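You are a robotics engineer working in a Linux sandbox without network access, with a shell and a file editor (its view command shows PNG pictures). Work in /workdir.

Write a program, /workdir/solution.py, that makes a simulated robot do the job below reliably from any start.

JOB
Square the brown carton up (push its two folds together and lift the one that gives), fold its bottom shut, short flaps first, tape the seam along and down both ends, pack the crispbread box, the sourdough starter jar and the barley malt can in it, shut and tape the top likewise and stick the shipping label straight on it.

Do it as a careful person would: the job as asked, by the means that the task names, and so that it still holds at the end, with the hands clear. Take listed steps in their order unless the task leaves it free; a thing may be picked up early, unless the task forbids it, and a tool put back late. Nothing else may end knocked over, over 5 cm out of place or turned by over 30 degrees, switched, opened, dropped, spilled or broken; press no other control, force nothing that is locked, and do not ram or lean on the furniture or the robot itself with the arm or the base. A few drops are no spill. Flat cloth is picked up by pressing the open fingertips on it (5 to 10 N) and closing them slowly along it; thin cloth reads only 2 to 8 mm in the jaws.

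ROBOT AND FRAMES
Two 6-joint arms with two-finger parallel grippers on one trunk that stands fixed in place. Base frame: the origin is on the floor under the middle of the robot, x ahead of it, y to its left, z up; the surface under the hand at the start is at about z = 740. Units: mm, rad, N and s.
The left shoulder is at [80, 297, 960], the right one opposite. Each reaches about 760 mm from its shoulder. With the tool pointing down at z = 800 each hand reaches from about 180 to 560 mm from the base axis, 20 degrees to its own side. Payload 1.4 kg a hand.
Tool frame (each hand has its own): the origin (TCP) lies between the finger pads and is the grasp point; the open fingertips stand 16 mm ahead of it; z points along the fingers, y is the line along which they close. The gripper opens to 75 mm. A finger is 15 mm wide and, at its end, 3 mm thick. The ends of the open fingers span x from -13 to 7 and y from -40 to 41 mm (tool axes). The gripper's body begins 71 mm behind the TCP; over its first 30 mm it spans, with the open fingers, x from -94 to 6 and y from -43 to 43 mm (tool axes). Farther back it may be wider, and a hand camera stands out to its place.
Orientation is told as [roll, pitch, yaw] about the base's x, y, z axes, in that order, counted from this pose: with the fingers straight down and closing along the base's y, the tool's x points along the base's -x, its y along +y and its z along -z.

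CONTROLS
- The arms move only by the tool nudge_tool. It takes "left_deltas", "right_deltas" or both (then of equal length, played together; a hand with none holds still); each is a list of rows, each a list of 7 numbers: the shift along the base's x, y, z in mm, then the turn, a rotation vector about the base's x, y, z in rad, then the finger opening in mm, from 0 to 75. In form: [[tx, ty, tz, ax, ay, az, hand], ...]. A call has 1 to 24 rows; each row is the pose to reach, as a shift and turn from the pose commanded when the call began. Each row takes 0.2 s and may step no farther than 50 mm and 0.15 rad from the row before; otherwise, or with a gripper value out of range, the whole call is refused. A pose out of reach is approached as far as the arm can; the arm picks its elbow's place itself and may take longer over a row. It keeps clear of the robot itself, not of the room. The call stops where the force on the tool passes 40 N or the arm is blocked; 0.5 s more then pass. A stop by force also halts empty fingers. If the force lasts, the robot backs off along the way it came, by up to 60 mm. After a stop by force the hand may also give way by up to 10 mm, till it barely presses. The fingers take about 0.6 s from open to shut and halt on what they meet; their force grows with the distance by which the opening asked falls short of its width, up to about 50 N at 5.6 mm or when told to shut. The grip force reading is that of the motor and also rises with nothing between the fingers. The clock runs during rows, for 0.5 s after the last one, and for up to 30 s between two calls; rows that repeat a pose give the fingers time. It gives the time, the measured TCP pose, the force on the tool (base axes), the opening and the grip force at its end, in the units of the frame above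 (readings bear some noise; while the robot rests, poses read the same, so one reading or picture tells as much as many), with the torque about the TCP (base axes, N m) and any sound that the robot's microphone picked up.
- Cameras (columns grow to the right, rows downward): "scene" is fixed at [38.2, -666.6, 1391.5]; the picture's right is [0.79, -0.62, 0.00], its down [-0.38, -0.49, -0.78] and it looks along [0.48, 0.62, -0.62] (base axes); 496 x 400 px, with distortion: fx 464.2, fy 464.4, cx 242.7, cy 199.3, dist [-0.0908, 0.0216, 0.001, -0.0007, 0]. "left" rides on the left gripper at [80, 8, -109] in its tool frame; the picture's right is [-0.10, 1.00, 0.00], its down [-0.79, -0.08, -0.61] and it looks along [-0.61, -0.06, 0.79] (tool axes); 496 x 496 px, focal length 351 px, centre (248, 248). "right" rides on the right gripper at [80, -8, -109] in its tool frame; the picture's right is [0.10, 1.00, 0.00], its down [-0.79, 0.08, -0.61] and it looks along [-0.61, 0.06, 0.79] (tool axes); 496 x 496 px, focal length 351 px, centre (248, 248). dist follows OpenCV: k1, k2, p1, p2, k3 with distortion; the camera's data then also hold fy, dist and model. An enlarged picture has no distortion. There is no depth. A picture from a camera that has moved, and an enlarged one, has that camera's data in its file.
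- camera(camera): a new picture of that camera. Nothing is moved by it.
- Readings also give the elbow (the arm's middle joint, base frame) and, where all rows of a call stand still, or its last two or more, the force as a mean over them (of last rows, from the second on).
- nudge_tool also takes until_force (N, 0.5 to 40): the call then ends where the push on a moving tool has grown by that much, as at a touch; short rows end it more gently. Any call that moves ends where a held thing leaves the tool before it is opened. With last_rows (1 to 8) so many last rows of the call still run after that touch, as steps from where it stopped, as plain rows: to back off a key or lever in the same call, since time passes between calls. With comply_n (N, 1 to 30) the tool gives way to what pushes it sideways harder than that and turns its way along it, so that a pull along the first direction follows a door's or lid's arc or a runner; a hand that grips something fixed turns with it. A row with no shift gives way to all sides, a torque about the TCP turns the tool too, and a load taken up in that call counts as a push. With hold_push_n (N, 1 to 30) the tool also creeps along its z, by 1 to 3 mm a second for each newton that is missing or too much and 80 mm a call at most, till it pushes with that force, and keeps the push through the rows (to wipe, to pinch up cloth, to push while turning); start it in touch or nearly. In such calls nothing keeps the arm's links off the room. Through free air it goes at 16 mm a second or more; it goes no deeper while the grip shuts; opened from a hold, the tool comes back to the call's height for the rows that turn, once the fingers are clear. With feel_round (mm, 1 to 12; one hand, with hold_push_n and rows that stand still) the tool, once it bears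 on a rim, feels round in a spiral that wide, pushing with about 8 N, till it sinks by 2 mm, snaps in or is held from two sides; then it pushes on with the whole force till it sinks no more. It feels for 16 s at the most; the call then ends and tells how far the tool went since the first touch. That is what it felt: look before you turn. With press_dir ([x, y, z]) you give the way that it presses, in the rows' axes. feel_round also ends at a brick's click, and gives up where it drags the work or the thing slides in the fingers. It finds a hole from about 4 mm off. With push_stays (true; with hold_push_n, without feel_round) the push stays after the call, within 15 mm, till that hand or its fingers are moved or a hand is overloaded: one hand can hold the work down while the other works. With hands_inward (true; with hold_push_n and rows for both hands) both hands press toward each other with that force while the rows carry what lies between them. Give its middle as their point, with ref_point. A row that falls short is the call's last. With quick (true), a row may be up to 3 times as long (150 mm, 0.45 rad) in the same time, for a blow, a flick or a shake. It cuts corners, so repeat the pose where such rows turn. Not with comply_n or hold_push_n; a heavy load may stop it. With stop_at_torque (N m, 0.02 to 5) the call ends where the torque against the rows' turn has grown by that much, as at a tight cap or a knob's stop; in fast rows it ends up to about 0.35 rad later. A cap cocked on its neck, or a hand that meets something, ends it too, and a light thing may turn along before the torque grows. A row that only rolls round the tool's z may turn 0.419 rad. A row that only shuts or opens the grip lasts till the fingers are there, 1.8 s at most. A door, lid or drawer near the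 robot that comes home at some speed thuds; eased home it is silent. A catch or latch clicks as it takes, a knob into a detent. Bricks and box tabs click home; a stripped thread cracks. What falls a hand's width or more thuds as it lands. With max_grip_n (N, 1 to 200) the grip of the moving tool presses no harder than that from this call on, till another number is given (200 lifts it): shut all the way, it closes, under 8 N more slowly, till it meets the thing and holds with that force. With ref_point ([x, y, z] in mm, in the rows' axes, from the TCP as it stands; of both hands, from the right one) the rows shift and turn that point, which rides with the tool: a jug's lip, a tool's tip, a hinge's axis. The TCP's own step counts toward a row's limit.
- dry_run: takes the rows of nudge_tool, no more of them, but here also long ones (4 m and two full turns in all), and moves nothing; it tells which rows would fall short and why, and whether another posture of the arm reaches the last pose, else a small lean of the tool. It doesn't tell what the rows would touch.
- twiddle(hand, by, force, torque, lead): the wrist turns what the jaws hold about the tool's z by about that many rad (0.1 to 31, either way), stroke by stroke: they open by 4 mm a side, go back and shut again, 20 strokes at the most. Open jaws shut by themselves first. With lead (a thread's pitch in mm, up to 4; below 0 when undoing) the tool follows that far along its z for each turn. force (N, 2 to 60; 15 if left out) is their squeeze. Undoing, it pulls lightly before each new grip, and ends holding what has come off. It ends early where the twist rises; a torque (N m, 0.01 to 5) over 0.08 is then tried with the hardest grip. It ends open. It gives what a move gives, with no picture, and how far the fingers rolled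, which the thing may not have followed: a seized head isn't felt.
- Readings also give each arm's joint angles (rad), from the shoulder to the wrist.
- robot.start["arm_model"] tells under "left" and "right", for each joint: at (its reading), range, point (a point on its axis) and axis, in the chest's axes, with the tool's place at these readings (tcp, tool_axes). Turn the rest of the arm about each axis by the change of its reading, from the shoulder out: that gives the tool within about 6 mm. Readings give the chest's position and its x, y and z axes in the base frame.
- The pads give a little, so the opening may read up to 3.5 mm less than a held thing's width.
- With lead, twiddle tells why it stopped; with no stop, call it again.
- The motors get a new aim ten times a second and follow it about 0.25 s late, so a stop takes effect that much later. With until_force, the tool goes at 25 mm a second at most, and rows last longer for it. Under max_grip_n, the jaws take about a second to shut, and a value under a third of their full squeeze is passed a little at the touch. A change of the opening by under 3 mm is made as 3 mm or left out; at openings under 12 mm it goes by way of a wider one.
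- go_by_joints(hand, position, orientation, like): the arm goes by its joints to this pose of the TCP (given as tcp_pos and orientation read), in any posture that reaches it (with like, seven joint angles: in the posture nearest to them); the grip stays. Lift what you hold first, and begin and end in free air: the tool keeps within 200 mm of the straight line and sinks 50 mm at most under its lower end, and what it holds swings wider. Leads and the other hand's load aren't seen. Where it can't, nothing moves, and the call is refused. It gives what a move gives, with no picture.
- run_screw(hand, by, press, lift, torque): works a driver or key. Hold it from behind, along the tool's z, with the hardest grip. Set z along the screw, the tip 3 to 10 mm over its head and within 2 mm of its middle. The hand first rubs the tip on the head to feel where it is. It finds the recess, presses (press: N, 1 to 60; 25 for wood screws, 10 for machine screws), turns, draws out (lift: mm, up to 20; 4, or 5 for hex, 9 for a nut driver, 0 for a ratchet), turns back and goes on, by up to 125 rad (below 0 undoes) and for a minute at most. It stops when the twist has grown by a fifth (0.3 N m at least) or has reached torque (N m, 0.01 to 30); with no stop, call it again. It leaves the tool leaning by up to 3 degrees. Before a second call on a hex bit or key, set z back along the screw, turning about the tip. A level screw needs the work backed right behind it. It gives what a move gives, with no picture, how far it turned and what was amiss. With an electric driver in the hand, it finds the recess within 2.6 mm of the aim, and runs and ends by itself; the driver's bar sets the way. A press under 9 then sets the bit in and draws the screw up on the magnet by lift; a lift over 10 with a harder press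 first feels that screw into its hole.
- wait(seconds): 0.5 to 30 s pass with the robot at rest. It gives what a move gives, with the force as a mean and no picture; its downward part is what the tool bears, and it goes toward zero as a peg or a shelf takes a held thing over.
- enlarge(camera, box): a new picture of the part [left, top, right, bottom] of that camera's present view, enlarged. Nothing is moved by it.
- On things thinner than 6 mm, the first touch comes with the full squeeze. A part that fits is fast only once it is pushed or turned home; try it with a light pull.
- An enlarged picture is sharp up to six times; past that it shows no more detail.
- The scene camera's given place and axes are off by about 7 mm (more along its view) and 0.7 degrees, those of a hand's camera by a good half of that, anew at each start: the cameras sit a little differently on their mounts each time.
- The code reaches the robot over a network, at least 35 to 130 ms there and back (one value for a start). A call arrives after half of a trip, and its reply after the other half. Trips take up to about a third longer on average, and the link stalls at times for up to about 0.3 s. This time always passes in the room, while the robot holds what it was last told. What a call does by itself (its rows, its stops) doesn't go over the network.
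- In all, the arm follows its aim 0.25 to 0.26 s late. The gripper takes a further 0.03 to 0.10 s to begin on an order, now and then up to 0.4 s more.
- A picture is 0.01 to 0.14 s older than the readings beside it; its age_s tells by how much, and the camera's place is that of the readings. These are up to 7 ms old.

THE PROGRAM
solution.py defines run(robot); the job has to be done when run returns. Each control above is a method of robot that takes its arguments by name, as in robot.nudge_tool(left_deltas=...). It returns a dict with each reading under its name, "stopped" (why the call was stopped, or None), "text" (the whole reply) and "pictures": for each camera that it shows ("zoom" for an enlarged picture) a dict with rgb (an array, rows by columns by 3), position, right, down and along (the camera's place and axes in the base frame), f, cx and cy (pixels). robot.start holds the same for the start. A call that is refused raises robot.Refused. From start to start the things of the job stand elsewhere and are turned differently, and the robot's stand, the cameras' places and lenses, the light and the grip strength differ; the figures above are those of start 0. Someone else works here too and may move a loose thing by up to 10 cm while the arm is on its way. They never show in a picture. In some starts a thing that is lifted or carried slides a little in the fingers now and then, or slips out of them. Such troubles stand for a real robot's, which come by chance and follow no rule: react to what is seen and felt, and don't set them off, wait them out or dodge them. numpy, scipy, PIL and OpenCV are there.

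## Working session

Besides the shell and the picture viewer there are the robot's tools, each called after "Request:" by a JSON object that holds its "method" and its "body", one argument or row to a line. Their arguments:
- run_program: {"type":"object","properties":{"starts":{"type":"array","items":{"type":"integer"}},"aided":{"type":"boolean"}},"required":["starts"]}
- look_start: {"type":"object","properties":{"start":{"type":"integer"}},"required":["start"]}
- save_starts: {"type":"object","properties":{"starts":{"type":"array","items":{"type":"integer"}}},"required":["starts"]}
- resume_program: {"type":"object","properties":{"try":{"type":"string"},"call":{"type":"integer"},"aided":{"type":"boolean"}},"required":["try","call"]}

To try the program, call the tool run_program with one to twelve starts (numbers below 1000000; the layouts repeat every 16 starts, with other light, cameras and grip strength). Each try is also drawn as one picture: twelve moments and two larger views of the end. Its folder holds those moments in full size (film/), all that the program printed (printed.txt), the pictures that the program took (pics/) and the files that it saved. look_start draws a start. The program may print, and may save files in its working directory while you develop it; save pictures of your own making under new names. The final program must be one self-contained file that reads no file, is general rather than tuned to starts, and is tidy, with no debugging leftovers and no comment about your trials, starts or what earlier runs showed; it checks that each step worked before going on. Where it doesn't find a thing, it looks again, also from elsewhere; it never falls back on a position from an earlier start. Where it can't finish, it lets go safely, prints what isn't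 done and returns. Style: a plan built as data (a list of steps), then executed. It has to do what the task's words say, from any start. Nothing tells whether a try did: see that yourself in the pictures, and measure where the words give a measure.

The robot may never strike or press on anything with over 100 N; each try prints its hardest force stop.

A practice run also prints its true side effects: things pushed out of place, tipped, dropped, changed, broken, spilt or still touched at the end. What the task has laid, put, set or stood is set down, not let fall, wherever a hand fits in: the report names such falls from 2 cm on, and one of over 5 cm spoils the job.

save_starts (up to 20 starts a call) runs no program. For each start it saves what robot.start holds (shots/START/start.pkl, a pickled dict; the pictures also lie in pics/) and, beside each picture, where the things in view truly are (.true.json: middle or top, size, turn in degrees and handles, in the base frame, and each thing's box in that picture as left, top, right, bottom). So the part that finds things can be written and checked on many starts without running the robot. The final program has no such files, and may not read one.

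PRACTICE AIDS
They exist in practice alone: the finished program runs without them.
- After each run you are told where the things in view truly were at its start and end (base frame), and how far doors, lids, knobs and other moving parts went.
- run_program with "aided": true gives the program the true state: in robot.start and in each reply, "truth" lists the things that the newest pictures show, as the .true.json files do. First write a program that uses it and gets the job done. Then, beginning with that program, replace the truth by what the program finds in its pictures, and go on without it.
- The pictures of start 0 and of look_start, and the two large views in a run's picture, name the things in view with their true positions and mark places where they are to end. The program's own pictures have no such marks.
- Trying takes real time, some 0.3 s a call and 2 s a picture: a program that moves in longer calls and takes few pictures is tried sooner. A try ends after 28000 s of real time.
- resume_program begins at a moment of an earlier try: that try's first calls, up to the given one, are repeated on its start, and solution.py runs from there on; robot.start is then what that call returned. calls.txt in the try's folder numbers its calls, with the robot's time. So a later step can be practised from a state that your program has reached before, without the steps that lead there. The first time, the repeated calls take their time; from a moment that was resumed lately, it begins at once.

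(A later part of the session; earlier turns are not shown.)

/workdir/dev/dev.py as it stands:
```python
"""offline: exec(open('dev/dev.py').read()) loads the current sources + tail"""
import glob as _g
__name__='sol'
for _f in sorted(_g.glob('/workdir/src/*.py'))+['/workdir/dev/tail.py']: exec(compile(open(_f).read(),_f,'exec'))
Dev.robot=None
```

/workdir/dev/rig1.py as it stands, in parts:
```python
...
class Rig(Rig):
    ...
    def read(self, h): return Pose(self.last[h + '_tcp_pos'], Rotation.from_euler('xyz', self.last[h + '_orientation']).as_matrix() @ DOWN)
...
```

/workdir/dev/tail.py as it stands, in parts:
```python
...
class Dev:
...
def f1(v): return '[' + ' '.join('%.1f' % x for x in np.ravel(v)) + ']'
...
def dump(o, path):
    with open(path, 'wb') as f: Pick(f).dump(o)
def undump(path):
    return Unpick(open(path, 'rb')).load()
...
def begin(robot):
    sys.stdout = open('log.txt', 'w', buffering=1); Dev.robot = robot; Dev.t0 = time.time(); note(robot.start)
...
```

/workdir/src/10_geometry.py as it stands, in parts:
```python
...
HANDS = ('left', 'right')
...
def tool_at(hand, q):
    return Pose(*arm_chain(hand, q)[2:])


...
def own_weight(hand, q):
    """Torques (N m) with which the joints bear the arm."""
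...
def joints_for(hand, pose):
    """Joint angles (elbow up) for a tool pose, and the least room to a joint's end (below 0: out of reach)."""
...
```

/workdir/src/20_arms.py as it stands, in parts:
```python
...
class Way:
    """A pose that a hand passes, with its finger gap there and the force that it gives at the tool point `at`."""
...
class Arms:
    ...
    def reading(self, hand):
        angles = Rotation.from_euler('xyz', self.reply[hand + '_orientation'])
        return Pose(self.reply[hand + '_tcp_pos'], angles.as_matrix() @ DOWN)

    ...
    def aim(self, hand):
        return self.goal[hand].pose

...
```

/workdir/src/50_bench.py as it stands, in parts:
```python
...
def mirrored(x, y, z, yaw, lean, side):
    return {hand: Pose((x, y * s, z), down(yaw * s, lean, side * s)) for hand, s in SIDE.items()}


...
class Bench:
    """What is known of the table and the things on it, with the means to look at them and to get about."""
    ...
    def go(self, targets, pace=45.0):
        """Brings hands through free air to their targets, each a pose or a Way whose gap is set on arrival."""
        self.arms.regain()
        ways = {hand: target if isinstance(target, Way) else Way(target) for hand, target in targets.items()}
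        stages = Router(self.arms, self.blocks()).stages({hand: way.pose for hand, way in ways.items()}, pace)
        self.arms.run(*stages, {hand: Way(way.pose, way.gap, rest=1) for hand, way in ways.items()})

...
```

```bash
cd /workdir; W=330 dev/l
```

```text
#### 039_start10
== step 1 after call 29 clock 32.7 real 0 clear a place for the carton
[ -0.  -0. -40.]
  0 l cmd-read [4.4 19.6 22.9 -30.9 17.5 12.7] drag [1.0 1.0 1.0 -1.0 1.0 1.0] e [1.5 -0.3 1.8]
  0 r cmd-read [4.5 21.1 18.0 -30.2 16.9 9.9] drag [1.0 1.0 1.0 -1.0 1.0 1.0] e [0.2 0.1 1.1]
  w l cmd-read [3.5 19.1 21.4 -22.1 16.3 12.1] drag [1.0 1.0 1.0 -1.0 1.0 1.0] e [3.1 -0.7 1.3]
[ 0.  0. 22.]
  0 l cmd-read [3.2 -36.6 -20.8 22.9 16.3 11.5] drag [0.9 -1.0 -1.0 1.0 1.0 0.9] e [-4.1 0.3 -7.5]
  0 r cmd-read [2.8 -38.3 -16.8 22.3 16.8 5.5] drag [0.8 -1.0 -1.0 1.0 1.0 0.8] e [-3.2 -0.2 -7.1]
  w l cmd-read [3.5 -36.0 -18.9 16.6 18.0 11.8] drag [0.9 -1.0 -1.0 1.0 1.0 0.9] e [-5.0 0.3 -6.8]
[ 0.  0. 22.]
  0 l cmd-read [2.0 -33.8 -22.5 24.7 15.6 9.4] drag [0.9 -1.0 -1.0 1.0 1.0 0.9] e [-3.5 -0.1 -7.0]
  0 r cmd-read [0.6 -34.6 -21.3 27.1 15.4 -0.5] drag [0.5 -1.0 -1.0 1.0 0.9 0.5] e [-2.7 0.1 -6.9]
  w l cmd-read [2.5 -31.9 -23.8 19.2 16.3 9.8] drag [0.9 -1.0 -1.0 1.0 1.0 0.9] e [-5.1 0.2 -6.5]
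[ -0.  -0. -22.]
  0 l cmd-read [2.6 20.7 20.2 -25.3 16.8 12.0] drag [0.9 1.0 1.0 -1.0 1.0 0.9] e [1.9 -0.8 1.6]
  0 r cmd-read [1.9 18.9 17.3 -27.3 16.3 5.4] drag [0.8 1.0 1.0 -1.0 1.0 0.8] e [0.4 0.6 0.2]
  w l cmd-read [2.1 21.4 17.4 -18.3 16.0 11.6] drag [0.9 1.0 1.0 -1.0 1.0 0.9] e [2.8 -1.0 1.1]
[ 0.  0. 50.]
  0 l cmd-read [3.3 -27.7 -16.4 39.1 17.5 8.0] drag [0.8 -1.0 -1.0 1.0 1.0 0.8] e [2.3 -0.5 -3.3]
  0 r cmd-read [-0.5 -33.8 -6.7 35.9 14.4 -8.0] drag [0.2 -1.0 -1.0 1.0 0.9 0.2] e [3.9 0.8 -3.1]
  w l cmd-read [2.1 -26.3 -16.0 15.8 15.7 8.2] drag [0.8 -1.0 -1.0 1.0 1.0 0.8] e [-3.2 0.1 -2.6]
[ -0.  -0. -50.]
  0 l cmd-read [2.4 27.8 6.0 -16.4 16.5 11.9] drag [0.9 1.0 1.0 -1.0 1.0 0.9] e [0.3 -0.6 0.8]
  0 r cmd-read [1.5 18.1 19.9 -31.1 16.4 4.9] drag [0.8 1.0 1.0 -1.0 1.0 0.8] e [0.2 0.8 0.5]
  w l cmd-read [2.3 27.3 4.6 -9.5 15.8 11.9] drag [0.9 1.0 1.0 -1.0 1.0 0.9] e [1.5 -0.7 0.3]
[-30.  -0.  -0.]
  0 l cmd-read [4.5 -28.9 14.8 -20.4 17.1 16.6] drag [1.0 -1.0 1.0 -1.0 1.0 1.0] e [0.6 0.1 -4.1]
  0 r cmd-read [7.7 -34.2 19.6 -28.3 18.2 15.7] drag [1.0 -1.0 1.0 -1.0 1.0 1.0] e [-0.1 -1.2 -4.6]
  w l cmd-read [4.0 -26.9 11.3 -13.8 18.3 16.2] drag [1.0 -1.0 1.0 -1.0 1.0 1.0] e [1.2 -0.4 -4.2]
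[30.  0.  0.]
  0 l cmd-read [-5.1 26.3 -27.0 27.9 -0.2 -10.5] drag [-1.0 1.0 -1.0 1.0 0.2 -1.0] e [-2.6 1.9 0.5]
  0 r cmd-read [-8.5 22.1 -18.5 23.5 -1.2 -15.0] drag [-1.0 1.0 -1.0 1.0 0.2 -1.0] e [-1.7 -0.4 0.9]
  w l cmd-read [-4.4 26.3 -27.1 25.1 0.6 -8.0] drag [-1.0 1.0 -1.0 1.0 0.2 -1.0] e [-3.3 2.1 0.5]
(760, 0, 8, 0, -30) right hand would fall short: row 10, 11, 12, 13, 14, 15, 16, 17 (row 10: the arm would meet the robot's body; short by 7.0 mm and 0.0 rad; no clear posture reaches the last pose from here; it does with the tool turned by [0.0, 0.5
    [(355, 105), (340, 90), (325, 75), (310, 60), (295, 45), (280, 30), (265, 15), (250, 0), (235, -15), (220, -30)]
(760, -32, 8, 12, -30) right hand would fall short: row 10, 11, 12, 13, 14, 15, 16, 17 (row 10: the arm would meet the robot's body; short by 15.0 mm and 0.0 rad; no clear posture reaches the last pose from here)
    [(355, 104), (340, 89), (325, 74), (310, 59), (295, 44), (280, 29), (265, 14), (250, -1), (235, -16), (220, -31)]
(860, 0, 10, 0, -30) right hand would fall short: row 17 (row 17: the arm would meet the robot's body; short by 10.0 mm and 0.0 rad; no clear posture reaches the last pose from here)
    [(355, 115), (340, 102), (325, 89), (310, 76), (295, 65), (280, 55), (265, 47), (250, 41), (235, 39), (220, 39)]
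(960, 0, 10, 0, -100) every row is in reach
    [(355, 118), (340, 121), (325, 125), (310, 128), (295, 130), (280, 127), (265, 125), (250, 124), (235, 113), (220, 100)]
(760, 0, 8, 0, -300) right hand would fall short: row 10, 11, 12, 13, 14, 15, 16, 17 (row 10: the arm would meet the robot's body; short by 7.0 mm and 0.0 rad; no clear posture reaches the last pose from here; it does with the tool turned by [0.0, 0.5
    [(355, 105), (340, 90), (325, 75), (310, 60), (295, 45), (280, 30), (265, 15), (250, 0), (235, -15), (220, -30)]
(860, 80, 10, 0, -60) right hand would fall short: row 15, 16, 17 (row 15: the arm would meet the robot's body; short by 17.0 mm and 0.0 rad; no clear posture reaches the last pose from here; it does with the tool turned by [0.087, 0.506, 0.087] rad ab
    [(355, 151), (340, 152), (325, 153), (310, 140), (295, 126), (280, 112), (265, 98), (250, 84), (235, 70), (220, 58)]
(860, 0, 40, 35, -80) right hand would fall short: row 17 (row 17: the arm would meet the robot's body; short by 11.0 mm and 0.0 rad; no clear posture reaches the last pose from here; it does with the tool turned by [-0.192, 0.436, 0.227] rad about the
    [(355, 81), (340, 66), (325, 51), (310, 36), (295, 21), (280, 6), (265, -9), (250, -24), (235, -39), (220, -47)]
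```

```bash
cd /workdir; cat > dev/exp.py <<'E'
def run(robot):
    begin(robot); b = Bench(robot); a = b.arms; Dev.arms = a; Dev.mock = True; D = []; rng = np.random.default_rng(1)
    for P in ((450, 250, 900, 0, 10, 0), (330, 200, 900, -20, 5, 0), (500, 170, 900, -20, 30, -25), (420, 160, 930, 0, 15, -35), (400, 200, 960, -50, 70, 0), (420, 200, 900, -70, 5, 0)):
        T = mirrored(*P)
        if min(joints_for(h, T[h])[1] for h in HANDS) < 0.1: print('skip', P); continue
        b.go(T)
        for k in range(7):
            dq = rng.choice([-1, 1], 6) * rng.uniform(0.015, 0.045, 6) if k % 2 == 0 else -dq
            pace = rng.choice([4, 10]); st = {}
            for h in HANDS: st[h] = Way(tool_at(h, joints_for(h, a.aim(h))[0] + dq), pace=pace, rest=1)
            a.run(st)
            for h in HANDS:
                q = joints_for(h, a.reading(h))[0]; D.append((h, pace, q, joints_for(h, a.sent[h])[0] - q, a.drag[h].copy(), own_weight(h, q)))
    dump(D, 'fr.pkl')
E
dev/build
```

```text
1625 lines
```

Request:
{"method": "run_program", "body": {
  "starts": [10,21]
}}

```text
start 10: the program ran to its end; ended at 89 s after 48 calls; force stops 0; side effects: none; picture: runs/040_start10/film.png
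truly, at the start (base frame, mm): brown carton middle [497.0, 164.0, 742.0], turned 6.0 degrees; crispbread box middle [433.0, 345.0, 773.0], turned 110.0 degrees; brown carton inside top [501.0, 119.0, 818.0], turned 6.0 degrees; sourdough starter jar middle [494.0, -192.0, 776.0], turned 125.0 degrees; barley malt can middle [506.0, -285.0, 775.0], turned -123.0 degrees; shipping label middle [620.0, 385.0, 815.0], turned -89.0 degrees; brown carton left wall middle [462.0, 160.0, 748.0], turned to 2.0 degrees (shut 90.0, open 0.0); brown carton left top flap middle [454.0, 245.0, 748.0], turned to 0.0 degrees (shut 90.0, open 0.0); brown carton left bottom flap middle [470.0, 76.0, 748.0], turned to 0.0 degrees (shut 90.0, open 0.0); brown carton front top flap middle [488.0, 252.0, 742.0], turned to 0.0 degrees (shut 90.0, open 0.0); brown carton front bottom flap middle [506.0, 75.0, 742.0], turned to 0.0 degrees (shut 90.0, open 0.0); brown carton back wall middle [646.0, 178.0, 751.0], turned to 178.0 degrees (shut 90.0, open 0.0); brown carton back top flap middle [637.0, 267.0, 751.0], turned to 0.0 degrees (shut 90.0, open 0.0); brown carton back bottom flap middle [655.0, 90.0, 751.0], turned to 0.0 degrees (shut 90.0, open 0.0)
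truly, at the end (base frame, mm): brown carton middle [497.0, 164.0, 742.0], turned 6.0 degrees; crispbread box middle [433.0, 345.0, 773.0], turned 110.0 degrees; brown carton inside top [501.0, 119.0, 818.0], turned 6.0 degrees; sourdough starter jar middle [494.0, -192.0, 776.0], turned 125.0 degrees; barley malt can middle [506.0, -285.0, 775.0], turned -123.0 degrees; shipping label middle [620.0, 385.0, 815.0], turned -89.0 degrees; brown carton left wall middle [462.0, 160.0, 748.0], turned to 2.0 degrees (shut 90.0, open 0.0); brown carton left top flap middle [454.0, 245.0, 748.0], turned to 0.0 degrees (shut 90.0, open 0.0); brown carton front top flap middle [488.0, 252.0, 742.0], turned to 0.0 degrees (shut 90.0, open 0.0); brown carton left bottom flap middle [470.0, 76.0, 748.0], turned to 0.0 degrees (shut 90.0, open 0.0); brown carton front bottom flap middle [506.0, 75.0, 742.0], turned to 0.0 degrees (shut 90.0, open 0.0); brown carton back wall middle [646.0, 178.0, 751.0], turned to 178.0 degrees (shut 90.0, open 0.0); brown carton back top flap middle [637.0, 267.0, 751.0], turned to 0.0 degrees (shut 90.0, open 0.0); brown carton back bottom flap middle [655.0, 90.0, 751.0], turned to 0.0 degrees (shut 90.0, open 0.0); label feeder middle [646.0, 385.0, 777.0], turned -89.0 degrees; brown carton right bottom flap middle [689.0, 97.0, 744.0], turned to -0.0 degrees (shut 90.0, open 0.0)
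truly, parts that move: brown carton left wall turns from 90 (shut) to 0 (open) degrees: 2 at the start, 2 to 2 on the way, 2 at the end; brown carton left top flap turns from 90 (shut) to 0 (open) degrees: 0 at the start, 0 to 0 on the way, 0 at the end; brown carton left bottom flap turns from 90 (shut) to 0 (open) degrees: 0 at the start, 0 to 0 on the way, 0 at the end; brown carton front top flap turns from 90 (shut) to 0 (open) degrees: 0 at the start, 0 to 0 on the way, 0 at the end; brown carton front bottom flap turns from 90 (shut) to 0 (open) degrees: 0 at the start, 0 to 0 on the way, 0 at the end; brown carton back wall turns from 90 (shut) to 0 (open) degrees: 178 at the start, 178 to 178 on the way, 178 at the end; brown carton back top flap turns from 90 (shut) to 0 (open) degrees: 0 at the start, 0 to 0 on the way, 0 at the end; brown carton back bottom flap turns from 90 (shut) to 0 (open) degrees: 0 at the start, 0 to 0 on the way, 0 at the end

start 21: the program ran to its end; ended at 90 s after 48 calls; force stops 0; side effects: none; picture: runs/040_start21/film.png
truly, at the start (base frame, mm): brown carton middle [413.0, 90.0, 742.0], turned -86.0 degrees; crispbread box middle [372.0, 318.0, 773.0], turned 81.0 degrees; brown carton inside top [368.0, 87.0, 818.0], turned -86.0 degrees; sourdough starter jar middle [368.0, -205.0, 776.0], turned 147.0 degrees; barley malt can middle [381.0, -303.0, 775.0], turned 63.0 degrees; shipping label middle [495.0, 415.0, 815.0], turned -67.0 degrees; brown carton back bottom flap middle [336.0, -66.0, 751.0], turned to 0.0 degrees (shut 90.0, open 0.0); brown carton left bottom flap middle [326.0, 119.0, 748.0], turned to 0.0 degrees (shut 90.0, open 0.0); brown carton left wall middle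 [410.0, 125.0, 748.0], turned to 2.0 degrees (shut 90.0, open 0.0); brown carton back wall middle [425.0, -59.0, 751.0], turned to 178.0 degrees (shut 90.0, open 0.0); brown carton front bottom flap middle [324.0, 83.0, 742.0], turned to 0.0 degrees (shut 90.0, open 0.0); brown carton left top flap middle [495.0, 132.0, 748.0], turned to 0.0 degrees (shut 90.0, open 0.0); label feeder middle [519.0, 425.0, 777.0], turned -67.0 degrees; brown carton front top flap middle [501.0, 97.0, 742.0], turned to 0.0 degrees (shut 90.0, open 0.0); brown carton back top flap middle [513.0, -52.0, 751.0], turned to 0.0 degrees (shut 90.0, open 0.0); bakery door lever middle [138.0, 636.0, 1021.0], turned to -0.0 degrees (shut 0.0, open 40.0)
truly, at the end (base frame, mm): brown carton middle [413.0, 90.0, 742.0], turned -86.0 degrees; crispbread box middle [372.0, 318.0, 773.0], turned 81.0 degrees; brown carton inside top [368.0, 87.0, 818.0], turned -86.0 degrees; sourdough starter jar middle [368.0, -205.0, 776.0], turned 147.0 degrees; barley malt can middle [381.0, -303.0, 775.0], turned 63.0 degrees; shipping label middle [495.0, 415.0, 815.0], turned -67.0 degrees; brown carton left wall middle [410.0, 125.0, 748.0], turned to 2.0 degrees (shut 90.0, open 0.0); brown carton left top flap middle [495.0, 132.0, 748.0], turned to 0.0 degrees (shut 90.0, open 0.0); brown carton right wall middle [427.0, -94.0, 744.0], turned to 2.0 degrees (shut 90.0, open 0.0); brown carton front top flap middle [501.0, 97.0, 742.0], turned to 0.0 degrees (shut 90.0, open 0.0); brown carton right top flap middle [512.0, -88.0, 744.0], turned to -0.0 degrees (shut 90.0, open 0.0); brown carton back wall middle [425.0, -59.0, 751.0], turned to 178.0 degrees (shut 90.0, open 0.0); brown carton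 left bottom flap middle [326.0, 119.0, 748.0], turned to 0.0 degrees (shut 90.0, open 0.0); brown carton right bottom flap middle [343.0, -101.0, 744.0], turned to -0.0 degrees (shut 90.0, open 0.0); brown carton back top flap middle [513.0, -52.0, 751.0], turned to 0.0 degrees (shut 90.0, open 0.0); brown carton back bottom flap middle [336.0, -66.0, 751.0], turned to 0.0 degrees (shut 90.0, open 0.0)
truly, parts that move: brown carton back bottom flap turns from 90 (shut) to 0 (open) degrees: 0 at the start, 0 to 0 on the way, 0 at the end; brown carton left bottom flap turns from 90 (shut) to 0 (open) degrees: 0 at the start, 0 to 0 on the way, 0 at the end; brown carton left wall turns from 90 (shut) to 0 (open) degrees: 2 at the start, 2 to 2 on the way, 2 at the end; brown carton back wall turns from 90 (shut) to 0 (open) degrees: 178 at the start, 178 to 178 on the way, 178 at the end; brown carton front bottom flap turns from 90 (shut) to 0 (open) degrees: 0 at the start, 0 to 0 on the way, 0 at the end; brown carton left top flap turns from 90 (shut) to 0 (open) degrees: 0 at the start, 0 to 0 on the way, 0 at the end; brown carton front top flap turns from 90 (shut) to 0 (open) degrees: 0 at the start, 0 to 0 on the way, 0 at the end; brown carton back top flap turns from 90 (shut) to 0 (open) degrees: 0 at the start, 0 to 0 on the way, 0 at the end
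```

```bash
cd /workdir; dev/l; cat > tmp/t.py <<'E'
exec(open('dev/dev.py').read())
for f in sorted(glob.glob('runs/040*/fr.pkl')):
  D=undump(f)
  for h in HANDS:
    S=[d for d in D if d[0]==h]; e=np.array([d[3] for d in S])*1000; g=np.array([d[4] for d in S]); t=np.array([d[5] for d in S]); out=''
    for j in range(6):
        A=np.column_stack([g[:,j],g[:,j]*np.abs(t[:,j]),t[:,j]]) if j in (1,2,3,4) else g[:,j:j+1]
        x=np.linalg.lstsq(A,e[:,j],rcond=None)[0]; out+=f' J{j+1} {f1(x)} sd {np.std(e[:,j]-A@x):.1f} |'
    print(f[5:16],h[0],out)
print('tau',f1(t.mean(0)),f1(t.std(0)))
E
python3 tmp/t.py
```

```text
#### 040_start10
#### 040_start21
040_start10 l  J1 [5.8] sd 1.5 | J2 [12.7 1.6 0.4] sd 2.5 | J3 [12.8 1.1 0.8] sd 4.0 | J4 [17.7 2.4 -1.2] sd 3.9 | J5 [20.2 -0.3 3.7] sd 2.3 | J6 [13.2] sd 2.8 |
040_start10 r  J1 [7.1] sd 1.8 | J2 [12.9 1.6 0.6] sd 2.9 | J3 [16.6 0.0 0.4] sd 3.3 | J4 [20.0 -0.2 1.4] sd 3.1 | J5 [21.0 0.8 2.2] sd 2.3 | J6 [15.5] sd 2.6 |
040_start21 l  J1 [7.3] sd 2.7 | J2 [10.1 1.7 0.8] sd 3.1 | J3 [17.8 -0.2 -0.0] sd 4.5 | J4 [23.1 -1.7 4.6] sd 3.9 | J5 [17.4 3.6 -2.2] sd 2.8 | J6 [16.5] sd 3.5 |
040_start21 r  J1 [6.2] sd 2.4 | J2 [6.8 2.1 0.4] sd 3.1 | J3 [-10.5 4.5 0.6] sd 4.3 | J4 [24.1 0.8 1.9] sd 4.8 | J5 [17.5 -3.2 1.0] sd 2.3 | J6 [16.6] sd 3.4 |
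tau [0.0 -8.4 -5.7 -0.4 -0.1 0.0] [0.0 2.2 0.2 0.4 0.1 0.0]
```

```bash
cd /workdir && ls && wc -l src/*.py dev/*.py
```

```text
dev
pics
runs
shots
solution.py
src
start0
tmp
   241 src/10_geometry.py
   333 src/20_arms.py
   297 src/30_vision.py
   130 src/40_things.py
   189 src/50_bench.py
   117 src/60_goods.py
   160 src/70_carton.py
     6 src/80_tape.py
    11 src/90_plan.py
    63 dev/cal1.py
    31 dev/cal2.py
    17 dev/cal3.py
    36 dev/cal4.py
    35 dev/cal5.py
    19 dev/cam0.py
     5 dev/dev.py
    14 dev/exp.py
    21 dev/hull.py
   115 dev/kin.py
    35 dev/lay.py
    28 dev/mont.py
   130 dev/rig0.py
   157 dev/rig1.py
   127 dev/tail.py
    26 dev/v1.py
  2343 total
```

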